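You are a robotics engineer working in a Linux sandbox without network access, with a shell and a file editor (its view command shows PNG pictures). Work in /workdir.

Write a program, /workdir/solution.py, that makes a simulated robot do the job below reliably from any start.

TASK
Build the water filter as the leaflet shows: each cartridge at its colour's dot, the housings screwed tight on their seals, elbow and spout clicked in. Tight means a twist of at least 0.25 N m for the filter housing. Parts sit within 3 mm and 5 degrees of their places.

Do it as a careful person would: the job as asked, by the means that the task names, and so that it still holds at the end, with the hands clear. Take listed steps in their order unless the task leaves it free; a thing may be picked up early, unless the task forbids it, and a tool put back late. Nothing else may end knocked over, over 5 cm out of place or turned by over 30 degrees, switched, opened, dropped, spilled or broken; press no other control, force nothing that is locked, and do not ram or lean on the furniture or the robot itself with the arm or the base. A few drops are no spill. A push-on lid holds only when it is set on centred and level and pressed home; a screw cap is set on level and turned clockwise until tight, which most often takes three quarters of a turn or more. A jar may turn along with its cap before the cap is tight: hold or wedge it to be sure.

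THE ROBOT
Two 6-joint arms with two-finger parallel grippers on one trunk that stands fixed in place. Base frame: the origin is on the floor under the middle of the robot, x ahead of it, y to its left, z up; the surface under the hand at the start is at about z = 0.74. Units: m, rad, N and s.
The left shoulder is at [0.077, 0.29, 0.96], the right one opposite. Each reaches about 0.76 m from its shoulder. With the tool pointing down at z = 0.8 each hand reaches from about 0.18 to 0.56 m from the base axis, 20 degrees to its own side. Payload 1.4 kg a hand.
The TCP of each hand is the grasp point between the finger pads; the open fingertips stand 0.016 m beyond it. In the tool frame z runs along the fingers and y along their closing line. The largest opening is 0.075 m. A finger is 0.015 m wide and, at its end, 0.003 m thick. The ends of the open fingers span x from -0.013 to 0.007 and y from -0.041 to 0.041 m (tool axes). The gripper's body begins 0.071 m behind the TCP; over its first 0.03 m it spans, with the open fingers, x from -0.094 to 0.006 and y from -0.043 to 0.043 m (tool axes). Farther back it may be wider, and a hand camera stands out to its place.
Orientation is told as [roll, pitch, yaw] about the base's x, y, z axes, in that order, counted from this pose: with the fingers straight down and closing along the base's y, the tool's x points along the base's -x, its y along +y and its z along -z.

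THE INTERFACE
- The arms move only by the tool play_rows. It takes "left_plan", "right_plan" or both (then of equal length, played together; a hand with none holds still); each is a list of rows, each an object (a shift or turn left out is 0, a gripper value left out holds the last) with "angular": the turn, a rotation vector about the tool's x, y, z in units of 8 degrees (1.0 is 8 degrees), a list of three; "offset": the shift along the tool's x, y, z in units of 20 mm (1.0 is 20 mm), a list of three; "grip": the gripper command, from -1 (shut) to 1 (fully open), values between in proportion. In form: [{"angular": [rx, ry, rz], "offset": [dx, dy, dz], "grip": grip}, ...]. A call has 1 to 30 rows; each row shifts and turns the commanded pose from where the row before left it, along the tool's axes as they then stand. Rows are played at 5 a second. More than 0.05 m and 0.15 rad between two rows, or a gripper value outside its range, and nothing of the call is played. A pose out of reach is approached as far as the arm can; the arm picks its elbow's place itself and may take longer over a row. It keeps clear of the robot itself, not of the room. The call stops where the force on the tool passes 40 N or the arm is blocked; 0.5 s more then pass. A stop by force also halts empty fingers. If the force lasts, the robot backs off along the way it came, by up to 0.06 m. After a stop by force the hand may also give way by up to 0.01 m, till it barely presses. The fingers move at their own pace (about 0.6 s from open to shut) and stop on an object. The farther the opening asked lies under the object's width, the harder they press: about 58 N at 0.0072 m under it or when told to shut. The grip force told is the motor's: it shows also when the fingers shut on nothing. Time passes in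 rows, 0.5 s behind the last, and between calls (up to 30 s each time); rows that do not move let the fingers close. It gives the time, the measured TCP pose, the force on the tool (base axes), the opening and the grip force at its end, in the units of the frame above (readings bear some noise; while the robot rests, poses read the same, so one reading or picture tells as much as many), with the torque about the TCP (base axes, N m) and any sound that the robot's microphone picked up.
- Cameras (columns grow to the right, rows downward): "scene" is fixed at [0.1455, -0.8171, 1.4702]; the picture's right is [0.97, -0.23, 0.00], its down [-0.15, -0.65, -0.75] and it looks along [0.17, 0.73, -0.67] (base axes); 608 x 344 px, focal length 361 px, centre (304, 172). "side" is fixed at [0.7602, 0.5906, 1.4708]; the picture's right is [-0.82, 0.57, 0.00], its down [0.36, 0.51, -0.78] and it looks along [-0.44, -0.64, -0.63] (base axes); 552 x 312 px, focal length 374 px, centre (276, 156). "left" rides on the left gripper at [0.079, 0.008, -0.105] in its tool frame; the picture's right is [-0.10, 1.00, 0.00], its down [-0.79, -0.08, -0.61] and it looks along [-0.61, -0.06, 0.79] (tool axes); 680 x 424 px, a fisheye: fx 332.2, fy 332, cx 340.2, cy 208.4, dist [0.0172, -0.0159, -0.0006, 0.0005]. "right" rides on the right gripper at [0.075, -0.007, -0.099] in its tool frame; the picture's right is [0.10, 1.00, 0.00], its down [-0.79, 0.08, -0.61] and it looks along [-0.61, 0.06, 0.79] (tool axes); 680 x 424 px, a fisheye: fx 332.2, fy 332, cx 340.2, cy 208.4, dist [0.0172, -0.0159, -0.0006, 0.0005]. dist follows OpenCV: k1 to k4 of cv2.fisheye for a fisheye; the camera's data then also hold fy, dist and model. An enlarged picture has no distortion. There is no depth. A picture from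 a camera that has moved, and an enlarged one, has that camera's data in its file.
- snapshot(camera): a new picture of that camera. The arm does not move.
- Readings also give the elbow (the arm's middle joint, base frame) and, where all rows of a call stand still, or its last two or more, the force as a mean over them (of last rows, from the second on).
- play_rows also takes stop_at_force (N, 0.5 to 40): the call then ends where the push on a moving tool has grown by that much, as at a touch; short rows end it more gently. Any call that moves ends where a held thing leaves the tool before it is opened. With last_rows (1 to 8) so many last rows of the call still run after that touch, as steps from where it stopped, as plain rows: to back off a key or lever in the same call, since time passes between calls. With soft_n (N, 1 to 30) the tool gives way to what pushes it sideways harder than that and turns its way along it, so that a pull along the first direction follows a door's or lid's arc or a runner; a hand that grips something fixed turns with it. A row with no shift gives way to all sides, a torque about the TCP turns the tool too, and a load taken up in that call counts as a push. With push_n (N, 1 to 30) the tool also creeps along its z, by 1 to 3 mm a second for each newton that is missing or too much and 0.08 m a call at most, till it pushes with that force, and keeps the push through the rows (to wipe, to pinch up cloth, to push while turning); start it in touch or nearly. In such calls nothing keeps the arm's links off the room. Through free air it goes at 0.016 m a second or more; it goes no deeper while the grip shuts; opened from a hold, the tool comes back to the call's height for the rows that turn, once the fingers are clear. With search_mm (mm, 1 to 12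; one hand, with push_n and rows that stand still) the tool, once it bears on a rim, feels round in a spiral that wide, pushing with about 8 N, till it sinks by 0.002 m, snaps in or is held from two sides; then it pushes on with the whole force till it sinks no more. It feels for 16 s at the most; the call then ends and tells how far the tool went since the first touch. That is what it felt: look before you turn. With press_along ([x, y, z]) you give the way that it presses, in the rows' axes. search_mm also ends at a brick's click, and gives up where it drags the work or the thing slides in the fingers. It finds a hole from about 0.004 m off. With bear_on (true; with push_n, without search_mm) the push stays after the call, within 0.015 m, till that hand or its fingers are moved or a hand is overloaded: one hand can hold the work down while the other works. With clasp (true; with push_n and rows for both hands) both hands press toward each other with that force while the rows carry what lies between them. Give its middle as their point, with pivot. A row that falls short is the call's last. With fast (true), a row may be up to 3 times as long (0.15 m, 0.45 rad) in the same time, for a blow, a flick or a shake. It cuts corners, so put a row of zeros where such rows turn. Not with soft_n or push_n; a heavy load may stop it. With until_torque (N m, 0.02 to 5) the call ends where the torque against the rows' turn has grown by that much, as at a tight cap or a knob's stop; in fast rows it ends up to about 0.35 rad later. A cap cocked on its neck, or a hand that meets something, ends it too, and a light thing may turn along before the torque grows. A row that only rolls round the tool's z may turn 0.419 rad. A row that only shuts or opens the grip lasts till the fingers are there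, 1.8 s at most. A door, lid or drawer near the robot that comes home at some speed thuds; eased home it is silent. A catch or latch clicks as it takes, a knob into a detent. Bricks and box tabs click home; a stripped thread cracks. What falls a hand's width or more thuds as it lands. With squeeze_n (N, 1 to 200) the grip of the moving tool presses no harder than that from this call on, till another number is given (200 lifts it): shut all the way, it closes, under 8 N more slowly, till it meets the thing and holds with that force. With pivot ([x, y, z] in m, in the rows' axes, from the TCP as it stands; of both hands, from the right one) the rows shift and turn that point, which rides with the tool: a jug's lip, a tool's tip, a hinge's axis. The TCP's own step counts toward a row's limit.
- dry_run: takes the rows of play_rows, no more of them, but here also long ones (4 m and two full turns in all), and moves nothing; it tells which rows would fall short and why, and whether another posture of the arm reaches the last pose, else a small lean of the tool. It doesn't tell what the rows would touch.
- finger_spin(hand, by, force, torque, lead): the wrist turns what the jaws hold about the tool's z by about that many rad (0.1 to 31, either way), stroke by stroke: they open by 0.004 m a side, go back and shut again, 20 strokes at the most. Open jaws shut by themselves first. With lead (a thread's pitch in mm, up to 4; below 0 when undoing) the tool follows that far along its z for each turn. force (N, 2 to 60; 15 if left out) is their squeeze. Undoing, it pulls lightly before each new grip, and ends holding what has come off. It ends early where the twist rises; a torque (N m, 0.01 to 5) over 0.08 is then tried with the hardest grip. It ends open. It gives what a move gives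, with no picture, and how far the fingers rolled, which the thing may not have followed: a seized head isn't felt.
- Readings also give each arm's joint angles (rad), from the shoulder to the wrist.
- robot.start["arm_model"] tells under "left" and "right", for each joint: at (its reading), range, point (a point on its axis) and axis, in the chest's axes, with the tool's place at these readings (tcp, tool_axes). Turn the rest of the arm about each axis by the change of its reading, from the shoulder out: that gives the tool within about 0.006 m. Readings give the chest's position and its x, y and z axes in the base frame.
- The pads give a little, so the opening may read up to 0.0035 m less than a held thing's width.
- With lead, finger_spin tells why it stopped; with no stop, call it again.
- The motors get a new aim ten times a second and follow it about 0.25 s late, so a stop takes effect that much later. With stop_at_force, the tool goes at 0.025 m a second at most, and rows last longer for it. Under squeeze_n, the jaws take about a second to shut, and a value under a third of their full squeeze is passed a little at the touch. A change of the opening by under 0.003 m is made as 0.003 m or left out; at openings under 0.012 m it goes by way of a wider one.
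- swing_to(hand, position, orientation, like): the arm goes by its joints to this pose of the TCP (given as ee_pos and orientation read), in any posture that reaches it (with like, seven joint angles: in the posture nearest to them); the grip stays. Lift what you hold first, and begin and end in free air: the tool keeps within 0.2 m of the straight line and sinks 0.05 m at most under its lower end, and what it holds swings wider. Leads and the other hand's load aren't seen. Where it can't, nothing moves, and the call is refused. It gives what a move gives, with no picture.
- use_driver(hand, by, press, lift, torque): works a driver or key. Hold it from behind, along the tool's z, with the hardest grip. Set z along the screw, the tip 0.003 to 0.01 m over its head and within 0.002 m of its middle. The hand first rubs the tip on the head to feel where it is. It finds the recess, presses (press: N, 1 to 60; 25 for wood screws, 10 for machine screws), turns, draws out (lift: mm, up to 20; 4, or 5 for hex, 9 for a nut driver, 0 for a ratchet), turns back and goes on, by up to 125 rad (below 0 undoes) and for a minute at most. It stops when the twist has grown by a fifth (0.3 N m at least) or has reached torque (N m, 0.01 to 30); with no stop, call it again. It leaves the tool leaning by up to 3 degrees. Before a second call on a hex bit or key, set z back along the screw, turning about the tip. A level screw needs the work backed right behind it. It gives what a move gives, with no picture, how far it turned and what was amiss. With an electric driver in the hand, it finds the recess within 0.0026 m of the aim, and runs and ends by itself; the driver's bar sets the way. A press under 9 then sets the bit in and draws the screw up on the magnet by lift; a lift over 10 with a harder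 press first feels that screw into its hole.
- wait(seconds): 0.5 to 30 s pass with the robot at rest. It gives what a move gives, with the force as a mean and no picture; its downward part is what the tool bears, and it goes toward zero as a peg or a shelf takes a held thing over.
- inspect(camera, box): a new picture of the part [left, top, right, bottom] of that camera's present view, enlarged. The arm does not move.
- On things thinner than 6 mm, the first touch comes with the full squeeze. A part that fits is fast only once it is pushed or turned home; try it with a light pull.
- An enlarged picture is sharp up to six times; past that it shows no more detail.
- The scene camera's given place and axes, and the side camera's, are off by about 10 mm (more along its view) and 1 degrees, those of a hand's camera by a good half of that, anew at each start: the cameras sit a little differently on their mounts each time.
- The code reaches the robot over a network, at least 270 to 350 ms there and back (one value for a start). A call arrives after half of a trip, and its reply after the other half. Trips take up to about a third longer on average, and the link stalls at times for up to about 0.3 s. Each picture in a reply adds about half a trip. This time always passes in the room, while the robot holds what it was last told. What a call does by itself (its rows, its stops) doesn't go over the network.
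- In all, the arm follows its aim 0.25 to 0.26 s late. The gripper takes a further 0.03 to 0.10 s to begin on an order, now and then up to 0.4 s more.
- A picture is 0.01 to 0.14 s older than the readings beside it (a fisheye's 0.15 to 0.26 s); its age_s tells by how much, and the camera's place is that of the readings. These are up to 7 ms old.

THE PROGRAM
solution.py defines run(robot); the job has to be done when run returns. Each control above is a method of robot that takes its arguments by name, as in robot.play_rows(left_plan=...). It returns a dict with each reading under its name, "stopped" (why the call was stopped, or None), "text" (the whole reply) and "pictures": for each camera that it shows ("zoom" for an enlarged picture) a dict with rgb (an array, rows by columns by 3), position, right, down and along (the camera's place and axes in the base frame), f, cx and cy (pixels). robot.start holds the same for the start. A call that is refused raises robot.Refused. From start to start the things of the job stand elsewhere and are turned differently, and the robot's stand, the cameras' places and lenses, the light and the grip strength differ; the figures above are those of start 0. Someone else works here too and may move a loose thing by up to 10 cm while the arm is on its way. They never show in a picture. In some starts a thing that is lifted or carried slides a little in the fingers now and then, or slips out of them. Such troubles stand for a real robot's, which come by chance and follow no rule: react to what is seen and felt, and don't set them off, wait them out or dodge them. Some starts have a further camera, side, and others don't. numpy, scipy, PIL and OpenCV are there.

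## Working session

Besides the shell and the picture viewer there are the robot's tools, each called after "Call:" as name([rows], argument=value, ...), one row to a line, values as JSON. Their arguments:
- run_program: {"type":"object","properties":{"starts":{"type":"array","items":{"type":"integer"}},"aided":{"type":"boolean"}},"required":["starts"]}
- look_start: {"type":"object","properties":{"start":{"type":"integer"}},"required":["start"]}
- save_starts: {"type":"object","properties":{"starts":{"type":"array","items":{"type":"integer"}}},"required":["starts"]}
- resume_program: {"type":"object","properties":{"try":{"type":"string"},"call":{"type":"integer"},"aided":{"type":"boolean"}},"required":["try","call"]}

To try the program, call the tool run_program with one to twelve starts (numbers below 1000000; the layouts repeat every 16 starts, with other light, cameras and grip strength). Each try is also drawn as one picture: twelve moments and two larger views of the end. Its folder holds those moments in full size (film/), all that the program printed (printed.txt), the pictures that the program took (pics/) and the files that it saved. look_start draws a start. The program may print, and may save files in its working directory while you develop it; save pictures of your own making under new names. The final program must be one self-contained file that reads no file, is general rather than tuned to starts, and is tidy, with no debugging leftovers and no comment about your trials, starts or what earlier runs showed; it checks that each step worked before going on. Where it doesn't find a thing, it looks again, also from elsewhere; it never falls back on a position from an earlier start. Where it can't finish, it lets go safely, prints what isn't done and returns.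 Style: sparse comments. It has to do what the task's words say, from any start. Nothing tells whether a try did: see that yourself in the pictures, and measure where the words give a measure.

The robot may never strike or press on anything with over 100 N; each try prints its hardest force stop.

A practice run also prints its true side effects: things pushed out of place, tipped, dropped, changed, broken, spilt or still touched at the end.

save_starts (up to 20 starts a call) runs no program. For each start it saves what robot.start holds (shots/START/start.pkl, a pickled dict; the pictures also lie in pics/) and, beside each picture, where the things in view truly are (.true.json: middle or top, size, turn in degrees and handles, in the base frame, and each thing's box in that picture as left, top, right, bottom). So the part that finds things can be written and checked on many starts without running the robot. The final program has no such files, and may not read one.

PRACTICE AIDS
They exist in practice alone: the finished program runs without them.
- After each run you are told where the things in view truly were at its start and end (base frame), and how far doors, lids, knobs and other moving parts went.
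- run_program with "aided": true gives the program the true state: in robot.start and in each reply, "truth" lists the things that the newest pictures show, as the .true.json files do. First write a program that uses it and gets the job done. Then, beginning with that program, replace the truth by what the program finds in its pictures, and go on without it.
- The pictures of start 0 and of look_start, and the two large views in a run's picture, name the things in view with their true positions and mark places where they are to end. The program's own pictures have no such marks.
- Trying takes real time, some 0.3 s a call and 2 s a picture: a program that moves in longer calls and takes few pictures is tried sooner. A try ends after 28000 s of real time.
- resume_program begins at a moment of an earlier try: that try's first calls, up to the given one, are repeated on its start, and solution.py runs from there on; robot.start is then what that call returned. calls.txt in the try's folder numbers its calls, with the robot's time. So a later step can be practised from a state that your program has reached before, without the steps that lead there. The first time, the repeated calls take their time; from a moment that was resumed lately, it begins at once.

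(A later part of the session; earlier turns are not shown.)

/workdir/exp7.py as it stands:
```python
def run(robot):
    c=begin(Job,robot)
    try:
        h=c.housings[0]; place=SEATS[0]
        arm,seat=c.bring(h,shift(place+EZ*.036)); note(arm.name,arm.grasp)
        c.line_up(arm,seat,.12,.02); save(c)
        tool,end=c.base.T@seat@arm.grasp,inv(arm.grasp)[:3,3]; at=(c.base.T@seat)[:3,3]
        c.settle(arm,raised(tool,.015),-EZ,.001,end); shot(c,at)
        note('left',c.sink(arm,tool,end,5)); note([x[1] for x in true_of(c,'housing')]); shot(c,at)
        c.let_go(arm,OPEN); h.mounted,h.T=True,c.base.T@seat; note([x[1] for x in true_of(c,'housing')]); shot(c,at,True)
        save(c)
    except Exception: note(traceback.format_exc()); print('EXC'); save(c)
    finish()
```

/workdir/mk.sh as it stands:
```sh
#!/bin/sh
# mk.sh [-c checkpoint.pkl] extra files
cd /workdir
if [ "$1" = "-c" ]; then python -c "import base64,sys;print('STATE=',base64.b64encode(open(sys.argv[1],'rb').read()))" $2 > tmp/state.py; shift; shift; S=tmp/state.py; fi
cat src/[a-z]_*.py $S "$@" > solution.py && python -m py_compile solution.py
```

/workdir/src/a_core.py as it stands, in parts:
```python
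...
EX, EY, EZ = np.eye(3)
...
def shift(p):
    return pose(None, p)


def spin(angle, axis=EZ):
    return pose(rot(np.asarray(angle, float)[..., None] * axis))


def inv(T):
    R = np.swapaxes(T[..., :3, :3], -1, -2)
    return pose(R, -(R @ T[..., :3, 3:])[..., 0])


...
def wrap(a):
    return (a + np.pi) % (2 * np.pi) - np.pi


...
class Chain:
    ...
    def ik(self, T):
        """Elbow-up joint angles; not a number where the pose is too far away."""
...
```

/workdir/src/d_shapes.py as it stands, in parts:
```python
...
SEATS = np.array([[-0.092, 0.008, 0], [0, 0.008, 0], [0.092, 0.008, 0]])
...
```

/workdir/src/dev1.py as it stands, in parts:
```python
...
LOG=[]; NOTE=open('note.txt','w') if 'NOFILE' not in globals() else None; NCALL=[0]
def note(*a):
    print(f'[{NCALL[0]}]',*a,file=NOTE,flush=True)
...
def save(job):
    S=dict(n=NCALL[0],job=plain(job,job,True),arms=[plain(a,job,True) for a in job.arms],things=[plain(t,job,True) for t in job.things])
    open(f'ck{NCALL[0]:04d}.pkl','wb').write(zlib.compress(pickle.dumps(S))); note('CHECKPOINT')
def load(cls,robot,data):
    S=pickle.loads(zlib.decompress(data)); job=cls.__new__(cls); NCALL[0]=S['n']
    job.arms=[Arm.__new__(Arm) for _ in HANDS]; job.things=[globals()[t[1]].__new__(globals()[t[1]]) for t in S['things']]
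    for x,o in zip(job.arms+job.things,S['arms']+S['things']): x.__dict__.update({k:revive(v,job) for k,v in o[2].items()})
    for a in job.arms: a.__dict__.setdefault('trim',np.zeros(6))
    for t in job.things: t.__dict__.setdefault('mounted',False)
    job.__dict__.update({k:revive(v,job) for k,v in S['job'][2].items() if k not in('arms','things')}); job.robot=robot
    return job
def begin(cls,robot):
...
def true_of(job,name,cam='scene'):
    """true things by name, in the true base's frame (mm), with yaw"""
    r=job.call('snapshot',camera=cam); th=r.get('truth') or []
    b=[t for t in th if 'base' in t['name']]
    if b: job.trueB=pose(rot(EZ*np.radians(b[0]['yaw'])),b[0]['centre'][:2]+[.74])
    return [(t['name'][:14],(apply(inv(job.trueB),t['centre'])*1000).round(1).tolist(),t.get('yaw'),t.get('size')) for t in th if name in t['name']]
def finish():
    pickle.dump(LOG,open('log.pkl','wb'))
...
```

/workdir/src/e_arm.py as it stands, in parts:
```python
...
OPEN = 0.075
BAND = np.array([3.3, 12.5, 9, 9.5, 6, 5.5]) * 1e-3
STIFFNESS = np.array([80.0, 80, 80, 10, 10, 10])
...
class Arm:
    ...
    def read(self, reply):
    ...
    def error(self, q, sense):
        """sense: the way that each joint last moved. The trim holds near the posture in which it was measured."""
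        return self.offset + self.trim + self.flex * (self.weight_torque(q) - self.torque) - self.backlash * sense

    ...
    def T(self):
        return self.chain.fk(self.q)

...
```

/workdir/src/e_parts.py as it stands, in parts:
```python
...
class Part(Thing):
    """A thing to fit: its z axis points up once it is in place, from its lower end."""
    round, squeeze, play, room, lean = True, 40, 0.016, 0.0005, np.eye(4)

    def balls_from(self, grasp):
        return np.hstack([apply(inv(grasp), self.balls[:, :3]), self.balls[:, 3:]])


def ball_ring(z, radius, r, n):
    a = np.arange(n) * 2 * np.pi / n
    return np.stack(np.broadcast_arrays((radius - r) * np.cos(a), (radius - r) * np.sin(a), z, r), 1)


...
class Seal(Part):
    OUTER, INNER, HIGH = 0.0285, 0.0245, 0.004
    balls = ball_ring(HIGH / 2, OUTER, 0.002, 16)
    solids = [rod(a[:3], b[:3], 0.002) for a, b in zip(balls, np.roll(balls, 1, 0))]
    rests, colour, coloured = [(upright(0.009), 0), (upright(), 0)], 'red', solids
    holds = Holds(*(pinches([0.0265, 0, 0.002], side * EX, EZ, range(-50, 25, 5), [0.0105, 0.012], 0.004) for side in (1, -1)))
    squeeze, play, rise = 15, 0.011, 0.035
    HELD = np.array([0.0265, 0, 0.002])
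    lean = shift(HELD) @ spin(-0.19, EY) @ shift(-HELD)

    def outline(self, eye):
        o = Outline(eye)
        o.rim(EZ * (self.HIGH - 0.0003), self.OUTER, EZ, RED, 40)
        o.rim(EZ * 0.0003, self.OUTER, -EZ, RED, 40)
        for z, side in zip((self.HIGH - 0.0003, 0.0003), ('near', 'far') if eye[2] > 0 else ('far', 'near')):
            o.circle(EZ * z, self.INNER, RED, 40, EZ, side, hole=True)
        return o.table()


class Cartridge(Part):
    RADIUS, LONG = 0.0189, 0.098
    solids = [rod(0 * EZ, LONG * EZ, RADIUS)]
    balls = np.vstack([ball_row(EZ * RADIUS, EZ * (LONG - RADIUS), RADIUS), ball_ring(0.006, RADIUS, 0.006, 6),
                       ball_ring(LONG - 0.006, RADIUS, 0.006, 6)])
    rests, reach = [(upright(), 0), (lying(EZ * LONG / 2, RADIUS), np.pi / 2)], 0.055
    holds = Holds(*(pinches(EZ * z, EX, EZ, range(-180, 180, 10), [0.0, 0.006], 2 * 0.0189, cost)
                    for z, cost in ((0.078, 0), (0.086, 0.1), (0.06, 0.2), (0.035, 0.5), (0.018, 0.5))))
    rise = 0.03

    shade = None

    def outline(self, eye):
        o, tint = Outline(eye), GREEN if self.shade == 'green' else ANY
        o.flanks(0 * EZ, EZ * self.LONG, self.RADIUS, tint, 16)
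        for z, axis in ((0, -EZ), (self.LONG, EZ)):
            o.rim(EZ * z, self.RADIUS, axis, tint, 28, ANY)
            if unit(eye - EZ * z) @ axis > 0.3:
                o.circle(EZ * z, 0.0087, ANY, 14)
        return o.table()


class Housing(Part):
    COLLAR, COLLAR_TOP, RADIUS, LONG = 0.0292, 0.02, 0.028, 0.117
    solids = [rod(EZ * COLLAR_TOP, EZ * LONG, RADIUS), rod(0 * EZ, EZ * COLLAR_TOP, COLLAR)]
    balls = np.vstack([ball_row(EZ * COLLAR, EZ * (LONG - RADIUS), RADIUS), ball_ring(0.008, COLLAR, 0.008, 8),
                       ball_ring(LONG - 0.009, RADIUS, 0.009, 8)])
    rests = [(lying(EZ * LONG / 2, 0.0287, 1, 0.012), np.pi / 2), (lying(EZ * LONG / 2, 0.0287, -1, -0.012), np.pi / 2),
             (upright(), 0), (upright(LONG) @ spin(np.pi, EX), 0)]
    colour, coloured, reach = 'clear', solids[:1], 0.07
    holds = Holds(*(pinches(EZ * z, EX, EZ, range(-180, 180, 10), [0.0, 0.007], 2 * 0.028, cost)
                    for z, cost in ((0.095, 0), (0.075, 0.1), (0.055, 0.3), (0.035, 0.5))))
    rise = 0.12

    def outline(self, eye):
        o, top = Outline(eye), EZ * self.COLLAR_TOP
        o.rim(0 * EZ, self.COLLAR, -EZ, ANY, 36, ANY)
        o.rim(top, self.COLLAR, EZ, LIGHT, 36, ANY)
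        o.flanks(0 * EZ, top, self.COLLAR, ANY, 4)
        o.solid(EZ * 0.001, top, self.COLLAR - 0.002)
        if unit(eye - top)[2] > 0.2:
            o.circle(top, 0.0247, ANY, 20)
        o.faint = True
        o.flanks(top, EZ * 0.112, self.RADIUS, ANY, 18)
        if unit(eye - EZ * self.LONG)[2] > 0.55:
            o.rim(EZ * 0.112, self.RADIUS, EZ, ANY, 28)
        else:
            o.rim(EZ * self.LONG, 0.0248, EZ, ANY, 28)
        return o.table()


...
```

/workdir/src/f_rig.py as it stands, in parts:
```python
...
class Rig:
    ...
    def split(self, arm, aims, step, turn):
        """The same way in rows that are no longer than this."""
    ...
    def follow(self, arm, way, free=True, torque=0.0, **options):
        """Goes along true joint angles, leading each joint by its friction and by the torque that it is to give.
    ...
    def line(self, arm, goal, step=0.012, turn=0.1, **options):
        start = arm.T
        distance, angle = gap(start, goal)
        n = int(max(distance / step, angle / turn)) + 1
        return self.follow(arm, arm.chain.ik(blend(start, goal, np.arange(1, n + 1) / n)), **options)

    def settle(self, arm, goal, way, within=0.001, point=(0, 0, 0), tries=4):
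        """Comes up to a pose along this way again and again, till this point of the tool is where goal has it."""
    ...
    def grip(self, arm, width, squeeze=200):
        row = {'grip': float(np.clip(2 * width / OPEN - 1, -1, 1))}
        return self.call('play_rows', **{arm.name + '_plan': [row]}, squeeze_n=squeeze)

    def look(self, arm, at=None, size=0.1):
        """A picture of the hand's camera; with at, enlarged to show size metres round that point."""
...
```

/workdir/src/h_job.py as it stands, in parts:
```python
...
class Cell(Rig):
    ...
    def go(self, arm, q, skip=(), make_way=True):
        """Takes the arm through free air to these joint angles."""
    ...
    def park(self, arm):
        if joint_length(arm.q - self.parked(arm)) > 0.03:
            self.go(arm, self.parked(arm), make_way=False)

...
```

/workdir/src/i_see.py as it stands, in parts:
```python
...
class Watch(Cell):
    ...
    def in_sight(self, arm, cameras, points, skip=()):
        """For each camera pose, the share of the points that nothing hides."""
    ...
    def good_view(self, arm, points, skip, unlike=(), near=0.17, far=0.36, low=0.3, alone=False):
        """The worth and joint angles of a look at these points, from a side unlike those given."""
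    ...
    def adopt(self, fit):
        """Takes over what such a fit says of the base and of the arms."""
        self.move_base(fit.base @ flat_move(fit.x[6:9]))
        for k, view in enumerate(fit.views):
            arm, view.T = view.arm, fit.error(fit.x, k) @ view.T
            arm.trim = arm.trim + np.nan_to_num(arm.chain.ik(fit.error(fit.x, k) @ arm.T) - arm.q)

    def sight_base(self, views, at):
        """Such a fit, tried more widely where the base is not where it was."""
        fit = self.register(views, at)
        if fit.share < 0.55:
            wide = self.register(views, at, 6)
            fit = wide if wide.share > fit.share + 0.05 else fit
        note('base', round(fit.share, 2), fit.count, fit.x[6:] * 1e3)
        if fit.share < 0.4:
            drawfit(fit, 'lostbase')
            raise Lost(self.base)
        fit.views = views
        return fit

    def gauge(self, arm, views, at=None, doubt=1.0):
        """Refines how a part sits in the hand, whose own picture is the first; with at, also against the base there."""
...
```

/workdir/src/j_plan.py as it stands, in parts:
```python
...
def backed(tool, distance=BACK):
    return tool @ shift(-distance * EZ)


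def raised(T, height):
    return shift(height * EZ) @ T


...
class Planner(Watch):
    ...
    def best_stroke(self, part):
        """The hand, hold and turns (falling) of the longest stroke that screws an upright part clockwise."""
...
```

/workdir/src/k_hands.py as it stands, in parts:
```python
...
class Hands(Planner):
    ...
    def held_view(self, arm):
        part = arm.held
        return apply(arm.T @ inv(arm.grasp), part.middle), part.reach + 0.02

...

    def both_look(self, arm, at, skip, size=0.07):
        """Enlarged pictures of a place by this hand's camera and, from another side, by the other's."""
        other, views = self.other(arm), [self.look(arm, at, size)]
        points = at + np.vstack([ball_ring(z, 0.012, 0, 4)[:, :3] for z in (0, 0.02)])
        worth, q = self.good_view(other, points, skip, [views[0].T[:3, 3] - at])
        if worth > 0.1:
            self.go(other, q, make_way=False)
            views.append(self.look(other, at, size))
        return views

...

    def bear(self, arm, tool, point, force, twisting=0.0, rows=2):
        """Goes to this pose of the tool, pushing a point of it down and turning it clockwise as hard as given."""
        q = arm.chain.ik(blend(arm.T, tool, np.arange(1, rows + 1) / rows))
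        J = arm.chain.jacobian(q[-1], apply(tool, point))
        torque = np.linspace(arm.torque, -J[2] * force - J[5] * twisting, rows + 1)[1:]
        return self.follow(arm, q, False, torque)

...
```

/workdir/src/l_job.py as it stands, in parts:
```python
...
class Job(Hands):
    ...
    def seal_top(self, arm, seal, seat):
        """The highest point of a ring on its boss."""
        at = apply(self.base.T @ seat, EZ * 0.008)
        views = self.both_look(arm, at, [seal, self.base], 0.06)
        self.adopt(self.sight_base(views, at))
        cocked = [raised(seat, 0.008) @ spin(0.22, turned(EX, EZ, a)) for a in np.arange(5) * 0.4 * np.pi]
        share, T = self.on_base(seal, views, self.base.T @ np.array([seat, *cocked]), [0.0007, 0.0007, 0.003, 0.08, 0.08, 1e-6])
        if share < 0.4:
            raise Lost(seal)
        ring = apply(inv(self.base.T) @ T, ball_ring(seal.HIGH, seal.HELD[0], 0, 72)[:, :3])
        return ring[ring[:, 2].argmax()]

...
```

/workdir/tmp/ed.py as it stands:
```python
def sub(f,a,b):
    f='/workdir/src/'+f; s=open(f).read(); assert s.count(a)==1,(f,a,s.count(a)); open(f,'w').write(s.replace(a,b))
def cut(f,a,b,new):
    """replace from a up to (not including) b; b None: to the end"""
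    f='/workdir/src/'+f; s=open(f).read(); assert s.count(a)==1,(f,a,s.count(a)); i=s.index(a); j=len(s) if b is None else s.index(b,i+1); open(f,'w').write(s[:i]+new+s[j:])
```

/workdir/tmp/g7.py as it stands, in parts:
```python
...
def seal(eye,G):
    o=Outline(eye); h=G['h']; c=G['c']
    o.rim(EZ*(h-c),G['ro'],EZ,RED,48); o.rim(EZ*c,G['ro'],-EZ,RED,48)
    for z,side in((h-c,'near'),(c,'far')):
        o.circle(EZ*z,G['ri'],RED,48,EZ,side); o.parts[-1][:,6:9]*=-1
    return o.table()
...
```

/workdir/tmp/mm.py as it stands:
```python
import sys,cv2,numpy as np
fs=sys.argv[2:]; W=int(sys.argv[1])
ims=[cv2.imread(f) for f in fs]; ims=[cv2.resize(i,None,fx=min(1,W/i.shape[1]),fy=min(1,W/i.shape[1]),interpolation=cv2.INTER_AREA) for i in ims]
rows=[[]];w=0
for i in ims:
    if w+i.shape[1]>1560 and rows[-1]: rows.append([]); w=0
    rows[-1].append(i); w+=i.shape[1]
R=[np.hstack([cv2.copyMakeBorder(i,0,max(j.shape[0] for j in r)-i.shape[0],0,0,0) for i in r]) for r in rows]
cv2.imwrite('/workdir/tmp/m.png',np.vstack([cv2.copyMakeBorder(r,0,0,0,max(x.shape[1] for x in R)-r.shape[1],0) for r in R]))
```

View /workdir/tmp/m.png

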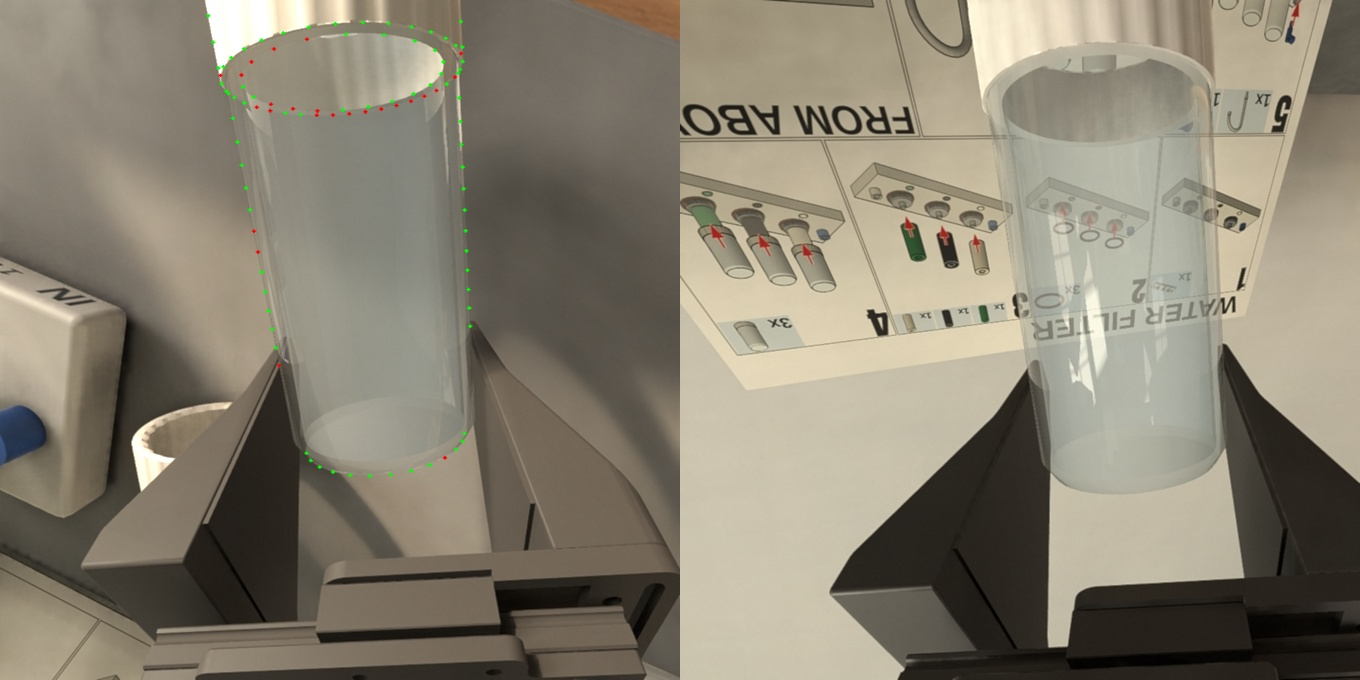

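```bash
cd /workdir && python - <<'E'
exec(open('/workdir/tmp/ed.py').read())
cut('k_hands.py','    def both_look','    def bear','''    def both_look(self, arm, places, radius, skip, size=0.07):
        """Enlarged pictures round these places from two sides; the other hand takes those that this one can't."""
        other, at = self.other(arm), np.mean(places, 0)
        points = np.vstack([place + ball_ring(0, radius, 0, 6)[:, :3] for place in places])
        sees = self.in_sight(arm, (arm.T @ arm.mount)[None], points, skip)[0] > 0.4
        views = [self.look(arm, at, size)] if sees else [self.look(arm, *self.held_view(arm))] if arm.held else []
        for _ in range(2 - sees):
            unlike = [view.T[:3, 3] - at for view in views if sees or view.arm is other]
            worth, q = self.good_view(other, points, skip, unlike)
            if worth > 0.05:
                self.go(other, q, make_way=False)
                views.append(self.look(other, at, size))
        return views

    def line_up(self, arm, seat, *heights):
        """Brings the held part down over its seat (on the base), and looks at both at each of these heights."""
        part, goal = arm.held, lambda height: raised(self.base.T @ seat @ arm.grasp, height)
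        self.go(arm, arm.chain.ik(goal(part.rise)))
        for height in heights:
            if height < part.rise:
                self.line(arm, goal(height))
            places = (self.base.T @ seat)[:3, 3] + np.outer([0.012, height + 0.005], EZ)
            self.gauge(arm, self.both_look(arm, places, part.foot, [part], 0.065 + 0.35 * height), places.mean(0))
            if height != heights[-1]:
                self.line(arm, goal(height))

''')
sub('l_job.py',"views = self.both_look(arm, at, [seal, self.base], 0.06)","views = self.both_look(arm, [at], seal.OUTER, [seal, self.base], 0.06)")
sub('e_parts.py',"round, squeeze, play, room, lean = True, 40, 0.016, 0.0005, np.eye(4)","round, squeeze, play, room, lean, foot = True, 40, 0.016, 0.0005, np.eye(4), 0.008")
sub('e_parts.py',"squeeze, play, rise = 15, 0.011, 0.035","squeeze, play, rise, foot = 15, 0.011, 0.035, 0.02")
sub('e_parts.py',"    rise = 0.03\n\n    shade = None","    rise, foot, shade = 0.03, RADIUS, None")
sub('e_parts.py',"    rise = 0.12\n","    rise, foot = 0.12, COLLAR\n")
cut('i_see.py','        for k, view in enumerate(fit.views):\n            arm, view.T','    def sight_base','''        for k, view in enumerate(fit.views):
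            view.T = fit.error(fit.x, k) @ view.T
        for arm, k in {view.arm: k for k, view in enumerate(fit.views)}.items():
            arm.trim = arm.trim + np.nan_to_num(arm.chain.ik(fit.error(fit.x, k) @ arm.T) - arm.q)

''')
E
sed -i 's/arm,seat=c.bring(h,shift(place+EZ\*.036)); note(arm.name,arm.grasp)/arm,seat=c.bring(h,shift(place+EZ*.036))/' exp7.py
sh mk.sh -c runs/035_start20/ck0400.pkl src/dev1.py exp7.py
```

```text
(no output)
```

Call:
resume_program(try="runs/035_start20", call=400, aided=true)

```text
start 20: the program ran to its end; ended at 697 s after 5 calls; force stops 0; side effects: none; picture: runs/036_start20/film.png
truly, at the start (base frame, m): water filter base middle [0.491, 0.054, 0.77], turned -89.0 degrees; red seal middle [0.36, 0.074, 0.751], turned -90.0 degrees; white filter cartridge middle [0.456, -0.34, 0.789], turned 118.0 degrees; red seal middle [0.36, -0.016, 0.751], turned -90.0 degrees; black filter cartridge middle [0.372, -0.185, 0.789], turned -150.0 degrees; red seal middle [0.36, -0.106, 0.751], turned -90.0 degrees; green filter cartridge middle [0.357, -0.326, 0.789], turned 12.0 degrees; filter housing middle [0.356, 0.335, 0.769], turned 27.0 degrees; filter housing middle [0.505, 0.492, 0.769], turned 94.0 degrees; filter housing middle [0.508, 0.314, 0.769], turned 20.0 degrees; swan-neck spout middle [0.558, -0.195, 0.747], turned -94.0 degrees; blue inlet elbow middle [0.569, -0.308, 0.748], turned -119.0 degrees; wooden rest middle [0.36, -0.016, 0.744], turned -90.0 degrees; leaflet middle [0.718, 0.142, 0.873], turned -91.0 degrees
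truly, at the end (base frame, m): water filter base middle [0.491, 0.054, 0.77], turned -89.0 degrees; red seal middle [0.497, 0.147, 0.772], turned -50.0 degrees; white filter cartridge middle [0.498, 0.147, 0.835], turned 100.0 degrees; red seal middle [0.5, 0.054, 0.772], turned -159.0 degrees; black filter cartridge middle [0.5, 0.055, 0.835], turned -139.0 degrees; red seal middle [0.502, -0.037, 0.772], turned -114.0 degrees; green filter cartridge middle [0.502, -0.038, 0.835], turned 73.0 degrees; filter housing middle [0.406, 0.336, 0.798], turned -179.0 degrees; filter housing middle [0.505, 0.492, 0.769], turned 94.0 degrees; filter housing middle [0.518, 0.309, 0.769], turned -64.0 degrees; swan-neck spout middle [0.558, -0.195, 0.747], turned -94.0 degrees; blue inlet elbow middle [0.569, -0.308, 0.748], turned -119.0 degrees; wooden rest middle [0.355, -0.017, 0.744], turned -88.0 degrees; leaflet middle [0.718, 0.142, 0.873], turned -91.0 degrees
EXC
```

```bash
cd /workdir && cat runs/036_start20/note.txt | cut -c1-170;  python tmp/mm.py 1500 runs/036_start20/[fs][0-9]*.jpg
```

```text
[404] base 0.83 295 [-1.1379  1.5223 -2.5397  1.1281 -1.7467  1.4716 -0.64   -0.7963 -4.0521 -2.0851  0.9959  1.3602  1.4576  2.0193  4.7475]
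[404] gauge 0.56 478 [ 1.0191  0.1817 -1.8211 -0.3195 16.3704  0.8556] [-1.0502  1.5588 -1.9804  1.0553 -1.8029  1.5759 -0.1957 -0.9939 -3.3468]
[405] Traceback (most recent call last):
  File "solution.py", line 2325, in run
    c.line_up(arm,seat,.12,.02); save(c)
    ~~~~~~~~~^^^^^^^^^^^^^^^^^^
  File "solution.py", line 2115, in line_up
    self.line(arm, goal(height))
    ~~~~~~~~~^^^^^^^^^^^^^^^^^^^
  File "solution.py", line 1194, in line
    return self.follow(arm, arm.chain.ik(blend(start, goal, np.arange(1, n + 1) / n)), **options)
           ~~~~~~~~~~~^^^^^^^^^^^^^^^^^^^^^^^^^^^^^^^^^^^^^^^^^^^^^^^^^^^^^^^^^^^^^^^^^^^^^^^^^^^
  File "solution.py", line 1185, in follow
    reply = self.play(arm, aims, **options)
  File "solution.py", line 2304, in played
    try: return play(arm,aims,*a,**k)
                ~~~~^^^^^^^^^^^^^^^^^
  File "solution.py", line 1169, in play
    raise Trouble(f'the {arm.name} arm fell short')
<run_path>.Trouble: the left arm fell short

[405] CHECKPOINT
```

View /workdir/tmp/m.png

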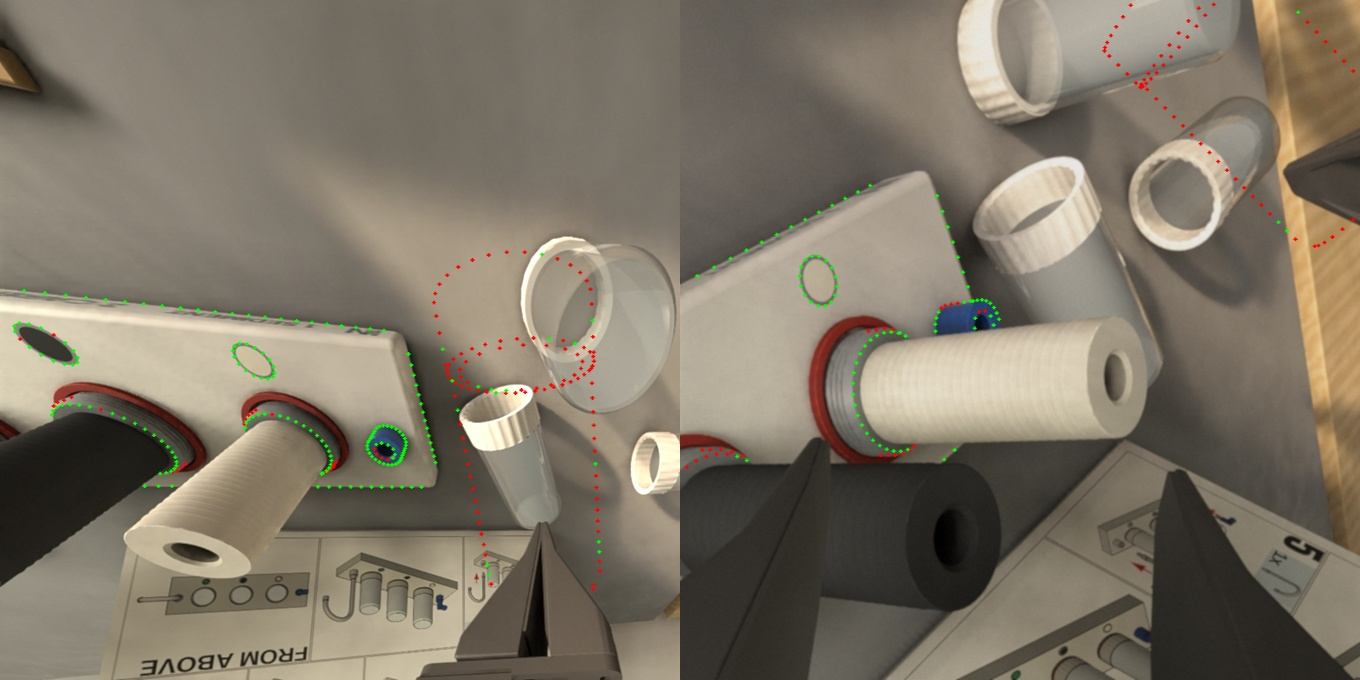

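```bash
cd /workdir && tail -22 runs/036_start20/calls.txt | cut -c1-200; tail -15 runs/035_start20/calls.txt | cut -c1-200; cat > tmp/t.py <<'E'
exec(open('tmp/lib.py').read())
for r in ('035','036'):
  for l in pickle.load(open(f'runs/{r}_start20/log.pkl','rb'))[-7:]:
    R=l['r']; print(l['n'],l['name'],l['k'],R.get('time_s'),R.get('left_ee_pos'),R.get('left_orientation'),R.get('left_gripper_width'),R.get('left_grasp_force'),R['text'][:150])
E
python tmp/t.py
```

```text
384 660.0 s play_rows
385 661.3 s play_rows
386 663.4 s play_rows
387 663.7 s snapshot
388 665.8 s play_rows
389 672.6 s play_rows
390 672.9 s inspect
391 674.2 s play_rows
392 675.9 s play_rows
393 677.5 s play_rows
394 679.2 s play_rows
395 680.8 s play_rows
396 682.2 s play_rows
397 683.7 s play_rows
398 684.0 s inspect
399 686.8 s play_rows
400 687.1 s inspect
401 689.1 s play_rows
402 689.4 s inspect
403 693.8 s play_rows
404 694.1 s inspect
405 697.0 s play_rows
386 663.4 s play_rows
387 663.7 s snapshot
388 665.8 s play_rows
389 672.6 s play_rows
390 672.9 s inspect
391 674.2 s play_rows
392 675.9 s play_rows
393 677.5 s play_rows
394 679.2 s play_rows
395 680.8 s play_rows
396 682.2 s play_rows
397 683.7 s play_rows
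398 684.0 s inspect
399 689.8 s play_rows
400 690.1 s inspect
394 play_rows {'left_plan': 4} 679.2 [0.3844, 0.3523, 0.7651] [-0.169, 0.311, 0.304] 0.072 0.0 time_s: 679.2
left_ee_pos: [0.3844, 0.3523, 0.7651]
left_orientation: [-0.169, 0.311, 0.304]
left_force: [0.9, 0.7, 2.6]
left_moment: [0.01, 0.05, 0.0
395 play_rows {'left_plan': 4} 680.8 [0.3832, 0.3535, 0.7654] [-0.178, 0.314, 0.304] 0.072 0.1 time_s: 680.8
left_ee_pos: [0.3832, 0.3535, 0.7654]
left_orientation: [-0.178, 0.314, 0.304]
left_force: [-2.8, 0.4, 2.6]
left_moment: [0.07, 0.06, -0
396 play_rows {'left_plan': 1, 'squeeze_n': 40} 682.2 [0.3835, 0.3531, 0.7646] [-0.178, 0.312, 0.304] 0.0558 37.5 time_s: 682.2
left_ee_pos: [0.3835, 0.3531, 0.7646]
left_orientation: [-0.178, 0.312, 0.304]
left_force: [-3.9, -0.9, 2.1]
left_mean force: [-1.89, 0.
397 play_rows {'left_plan': 3} 683.7 [0.3858, 0.353, 0.7918] [-0.178, 0.307, 0.3] 0.0558 37.1 time_s: 683.7
left_ee_pos: [0.3858, 0.353, 0.7918]
left_orientation: [-0.178, 0.307, 0.3]
left_force: [-0.5, 0.7, -2.9]
left_moment: [0.03, -0.12, -0.
398 inspect {'camera': 'left', 'box': [126, 0, 506, 380]} None None None None None 1.32 times; it has an f, cx and cy of its own
399 play_rows {'left_plan': 22} 689.8 [0.4874, 0.1407, 0.9984] [0.197, -1.241, 0.182] 0.0558 36.7 time_s: 689.8
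left_ee_pos: [0.4874, 0.1407, 0.9984]
left_orientation: [0.197, -1.241, 0.182]
left_force: [-0.2, 1.5, -1.8]
left_moment: [0.01, -0.04, 
400 inspect {'camera': 'left', 'box': [104, 0, 466, 362]} None None None None None 1.34 times; it has an f, cx and cy of its own
401 play_rows {'left_plan': 2} 689.1 [0.4804, 0.3085, 0.9041] [0.196, -0.272, 0.112] 0.0 0.2 time_s: 689.1
left_ee_pos: [0.4804, 0.3085, 0.9041]
left_orientation: [0.196, -0.272, 0.112]
left_force: [-5.6, 0.3, -0.9]
left_moment: [0.0, -0.06, -
402 inspect {'camera': 'left', 'box': [0, 15, 289, 304]} None None None None None 0.78 times; it has an f, cx and cy of its own
403 play_rows {'right_plan': 16} 693.8 [0.4806, 0.3085, 0.9042] [0.196, -0.272, 0.112] 0.0 0.1 time_s: 693.8
left_ee_pos: [0.4806, 0.3085, 0.9042]
left_orientation: [0.196, -0.272, 0.112]
left_force: [-4.7, 0.7, -0.3]
left_moment: [0.02, -0.1, -
404 inspect {'camera': 'right', 'box': [238, 30, 452, 244]} None None None None None 2.77 times; it has an f, cx and cy of its own
405 play_rows {'left_plan': 23} 697.0 [0.4221, 0.4188, 0.8319] [0.157, 0.388, 0.012] 0.0 0.1 time_s: 697.0
left_ee_pos: [0.4221, 0.4188, 0.8319]
left_orientation: [0.157, 0.388, 0.012]
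left_force: [-3.9, -1.2, 0.0]
left_moment: [-0.04, -0.18, 
```

View /workdir/runs/036_start20/film.png

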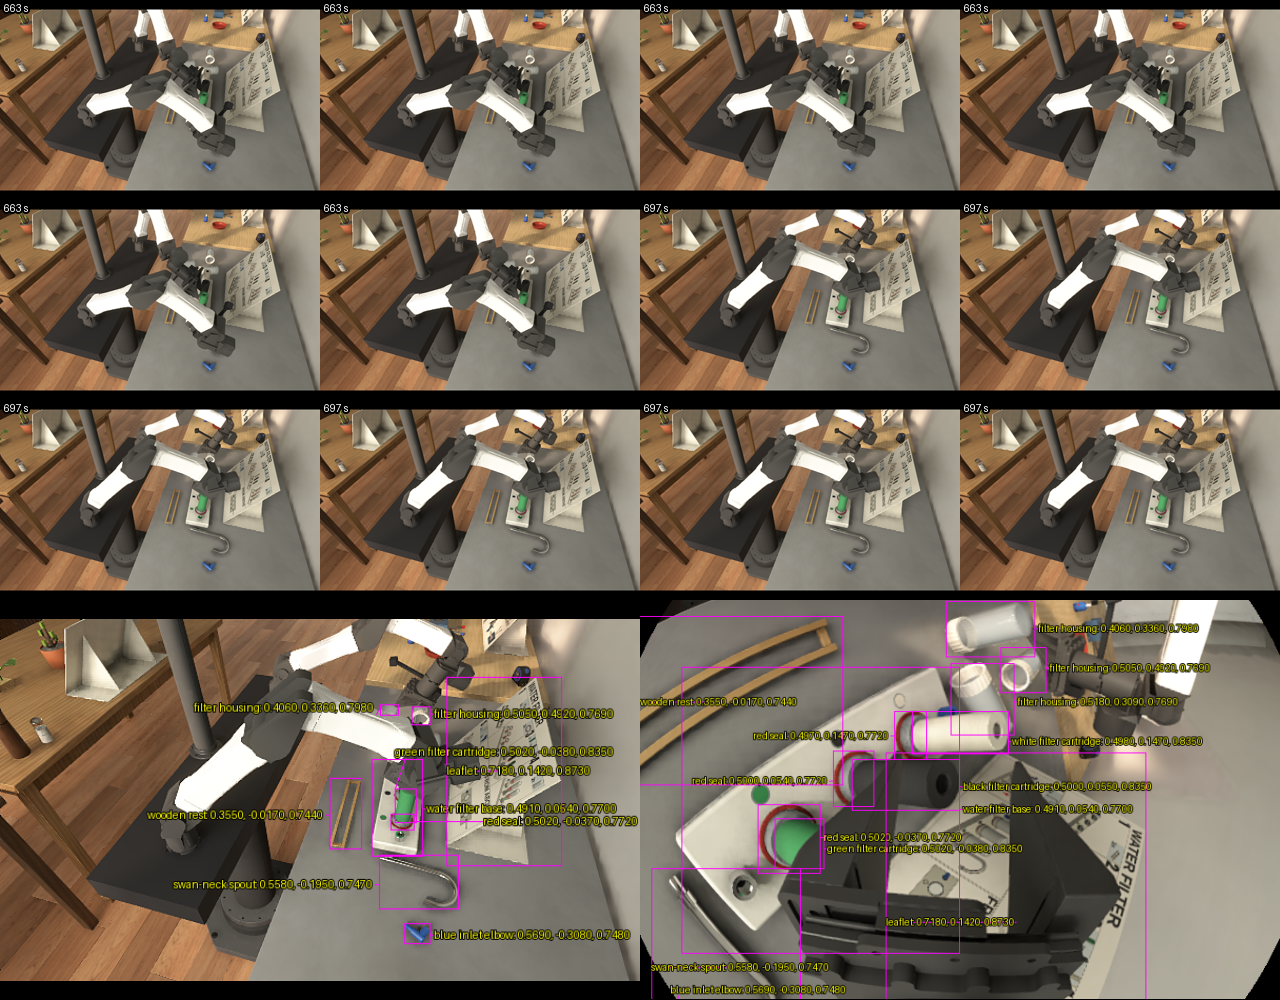

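```bash
cd /workdir && sh mk.sh -c runs/034_start20/ck0387.pkl src/dev1.py exp7.py
```

```text
(no output)
```

Call:
resume_program(try="runs/034_start20", call=387, aided=true)

```text
start 20: the program ran to its end; ended at 738 s after 42 calls; force stops 0; side effects: none; picture: runs/037_start20/film.png
truly, at the start (base frame, m): water filter base middle [0.491, 0.054, 0.77], turned -89.0 degrees; red seal middle [0.36, 0.074, 0.751], turned -90.0 degrees; white filter cartridge middle [0.456, -0.34, 0.789], turned 118.0 degrees; red seal middle [0.36, -0.016, 0.751], turned -90.0 degrees; black filter cartridge middle [0.372, -0.185, 0.789], turned -150.0 degrees; red seal middle [0.36, -0.106, 0.751], turned -90.0 degrees; green filter cartridge middle [0.357, -0.326, 0.789], turned 12.0 degrees; filter housing middle [0.356, 0.335, 0.769], turned 27.0 degrees; filter housing middle [0.505, 0.492, 0.769], turned 94.0 degrees; filter housing middle [0.508, 0.314, 0.769], turned 20.0 degrees; swan-neck spout middle [0.558, -0.195, 0.747], turned -94.0 degrees; blue inlet elbow middle [0.569, -0.308, 0.748], turned -119.0 degrees; wooden rest middle [0.36, -0.016, 0.744], turned -90.0 degrees; leaflet middle [0.718, 0.142, 0.873], turned -91.0 degrees
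truly, at the end (base frame, m): water filter base middle [0.491, 0.054, 0.77], turned -89.0 degrees; red seal middle [0.497, 0.147, 0.772], turned -50.0 degrees; white filter cartridge middle [0.498, 0.147, 0.835], turned 100.0 degrees; red seal middle [0.5, 0.054, 0.772], turned -159.0 degrees; black filter cartridge middle [0.5, 0.055, 0.835], turned -139.0 degrees; red seal middle [0.502, -0.037, 0.772], turned -114.0 degrees; green filter cartridge middle [0.502, -0.038, 0.835], turned 73.0 degrees; filter housing middle [0.497, 0.147, 0.838], turned -154.0 degrees; filter housing middle [0.505, 0.492, 0.769], turned 94.0 degrees; filter housing middle [0.508, 0.314, 0.769], turned 20.0 degrees; swan-neck spout middle [0.558, -0.195, 0.747], turned -94.0 degrees; blue inlet elbow middle [0.569, -0.308, 0.748], turned -119.0 degrees; wooden rest middle [0.355, -0.017, 0.744], turned -88.0 degrees; leaflet middle [0.718, 0.142, 0.873], turned -91.0 degrees
```

```bash
cd /workdir && cat runs/037_start20/note.txt | cut -c1-170;  python tmp/mm.py 1300 runs/037_start20/[fs][0-9]*.jpg
```

```text
[390] pick housing left 0.73 [-1.3257  0.0381  0.    ]
[394] seize [-0.4861 -0.5573  1.3348  2.0997 -1.4059  3.1343] 0.0555 0.056
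[396] gauge 0.67 100 [-0.3117  0.1578 -1.3584 -1.3171 -4.0336  3.79  ] []
[402] base 0.8 185 [-0.0847  0.8609 -3.9461  0.      0.      0.      0.      0.      0.     -2.57    0.1221  0.6042  0.8198  2.9778  4.8523  2.0203 -0.1892  0.2384 -2.108
[402] gauge 0.71 464 [ -0.2673  -0.0311  -1.6926   2.6647 -15.7779  -7.2066] [-0.5347  0.3661 -3.3528  1.4197 -1.0021 -0.8743  0.2192  1.3416  0.0582]
[410] base 0.9 141 [ 0.878   1.8963 -6.1104  0.      0.      0.      0.      0.      0.     -0.3207 -0.0497 -0.2512 -1.2892  0.1789  4.8041 -0.9038  0.5872  1.7945  0.290
[410] gauge 0.79 378 [-0.2913 -0.479  -0.0363  1.0578 -4.192  -4.4837] [ 0.5445  1.2495 -5.8627  1.6982 -0.9051  0.2487 -0.801   1.0632 -0.0385]
[410] CHECKPOINT
[417] sink 0.0 [-1.3897  1.6903  9.7502] [-1.8  2.6  1.2]
[418] sink 0.0 [-0.2198  0.3136  4.3621] [-4.8  5.   2.2]
[419] sink 0.0 [0.4865 0.6004 4.2764] [-1.8 -0.8  6.6]
[420] sink 2.5 [0.4147 0.044  3.8106] [-4.8  2.7  6.1]
[421] sink 5.0 [ 0.4743 -0.7189  3.3665] [-6.8  2.8  9.6]
[421] left 0.0033665275651042492
[422] [[-92.9, 7.6, 98.0], [-437.7, 21.6, 29.0], [-259.7, 21.5, 29.0]]
[427] [[-92.9, 7.6, 98.0], [-437.7, 21.6, 29.0], [-259.7, 21.5, 29.0]]
[429] CHECKPOINT
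```

View /workdir/tmp/m.png

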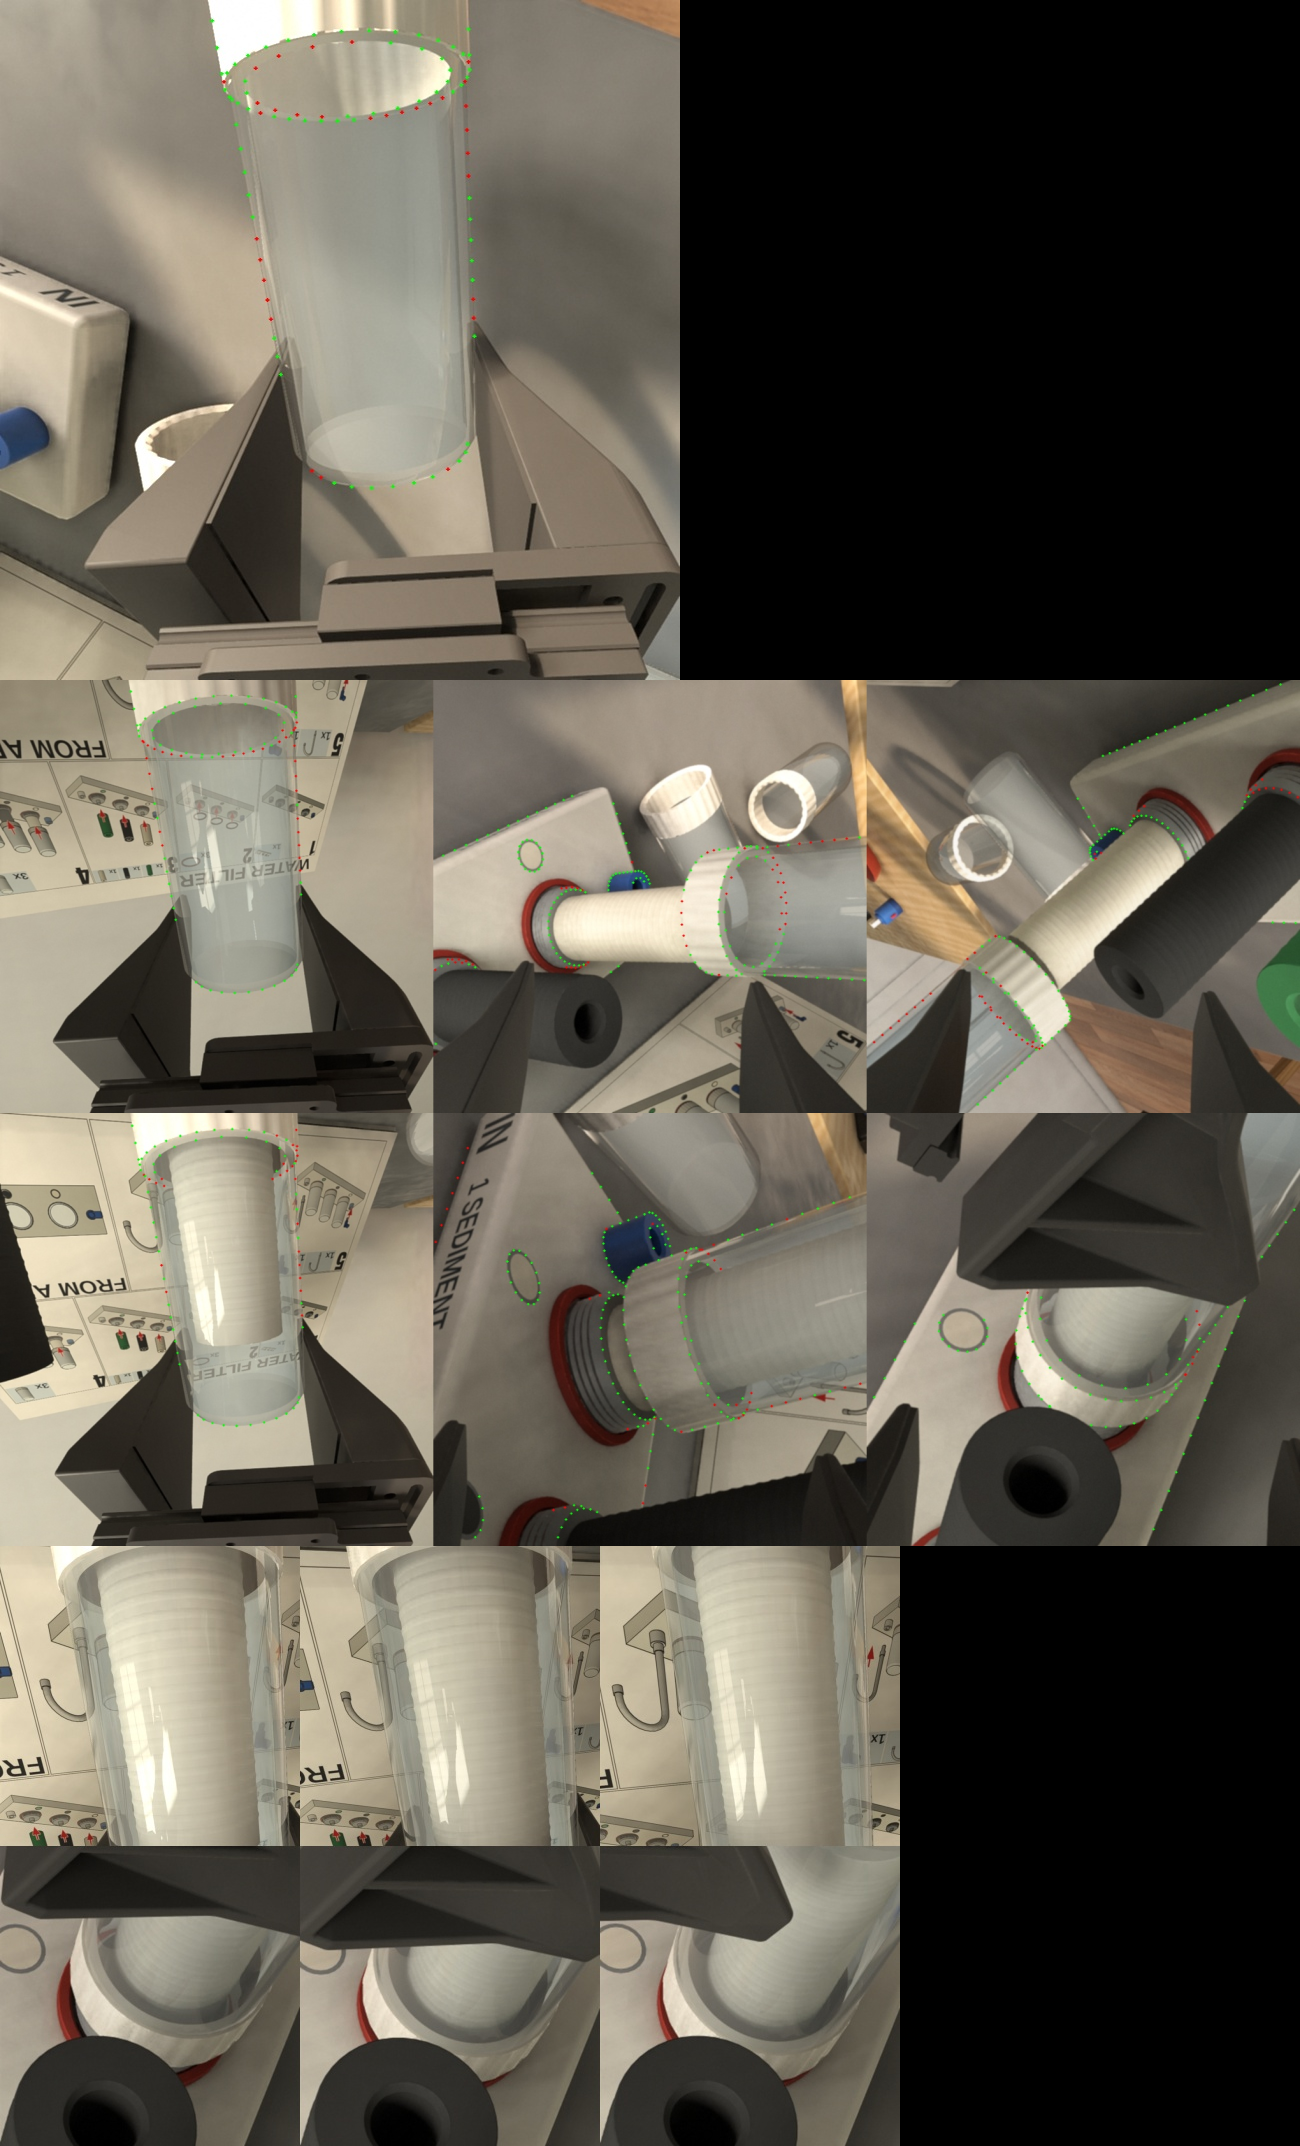

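```bash
cd /workdir && cat > exp7.py <<'E'
def run(robot):
    c=begin(Job,robot)
    try:
        h=c.housings[0]; h.T=c.base.T@shift(SEATS[0]+EZ*.0395)
        arm,hold,turns=c.best_stroke(h); c.park(c.other(arm)); c.grip(arm,OPEN)
        tools=lambda a: shift(h.T[:3,3])@spin(a)@hold
        c.go(arm,arm.chain.ik(backed(tools(turns[0]))))
        at=h.T[:3,3]; c.adopt(c.sight_base([c.look(arm,at,.1)],at))
        c.line(arm,tools(turns[0])); total=0; done=False
        for s in range(6):
            c.settle(arm,tools(turns[0]),tools(turns[0])[:3,2]); c.grip(arm,0,60); note('w',arm.width); save(c)
            for a in np.arange(turns[0],turns[-1],-.12)[1:]:
                c.bear(arm,tools(a),inv(hold)[:3,3],4,0.05,rows=3)
                dq=(arm.chain.ik(tools(a-.01))-arm.chain.ik(tools(a)))/.01
                lag=arm.aim-arm.reading; tq=dq@(lag*STIFFNESS)-np.abs(dq)@(BAND*STIFFNESS)
                M=arm.moment+np.cross(arm.T[:3,3]-at,arm.force); P=arm.T@inv(hold)
                got=wrap(np.arctan2(P[1,0],P[0,0])-a)
                note(round(np.degrees(total+turns[0]-a)),'tq',round(tq,2),'M',round(M[2],2),'behind',round(got,3),((P[:3,3]-at)*1e3).round(1),LOG[-1]['r']['text'].split('\n')[-1][:60] if 'sound' in LOG[-1]['r']['text'] else '')
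                if tq>.45 or got>.08: done=True; break
            total+=turns[0]-a
            note(true_of(c,'housing')[0][:3],true_of(c,'base')[0][2])
            c.grip(arm,OPEN)
            if done: break
            c.follow(arm,arm.chain.ik(tools(turns[::-1])))
        c.line(arm,backed(arm.T)); note(true_of(c,'housing')[0][:3]); save(c)
    except Exception: note(traceback.format_exc()); print('EXC'); save(c)
    finish()
E
sh mk.sh -c runs/037_start20/ck0429.pkl src/dev1.py exp7.py
```

```text
(no output)
```

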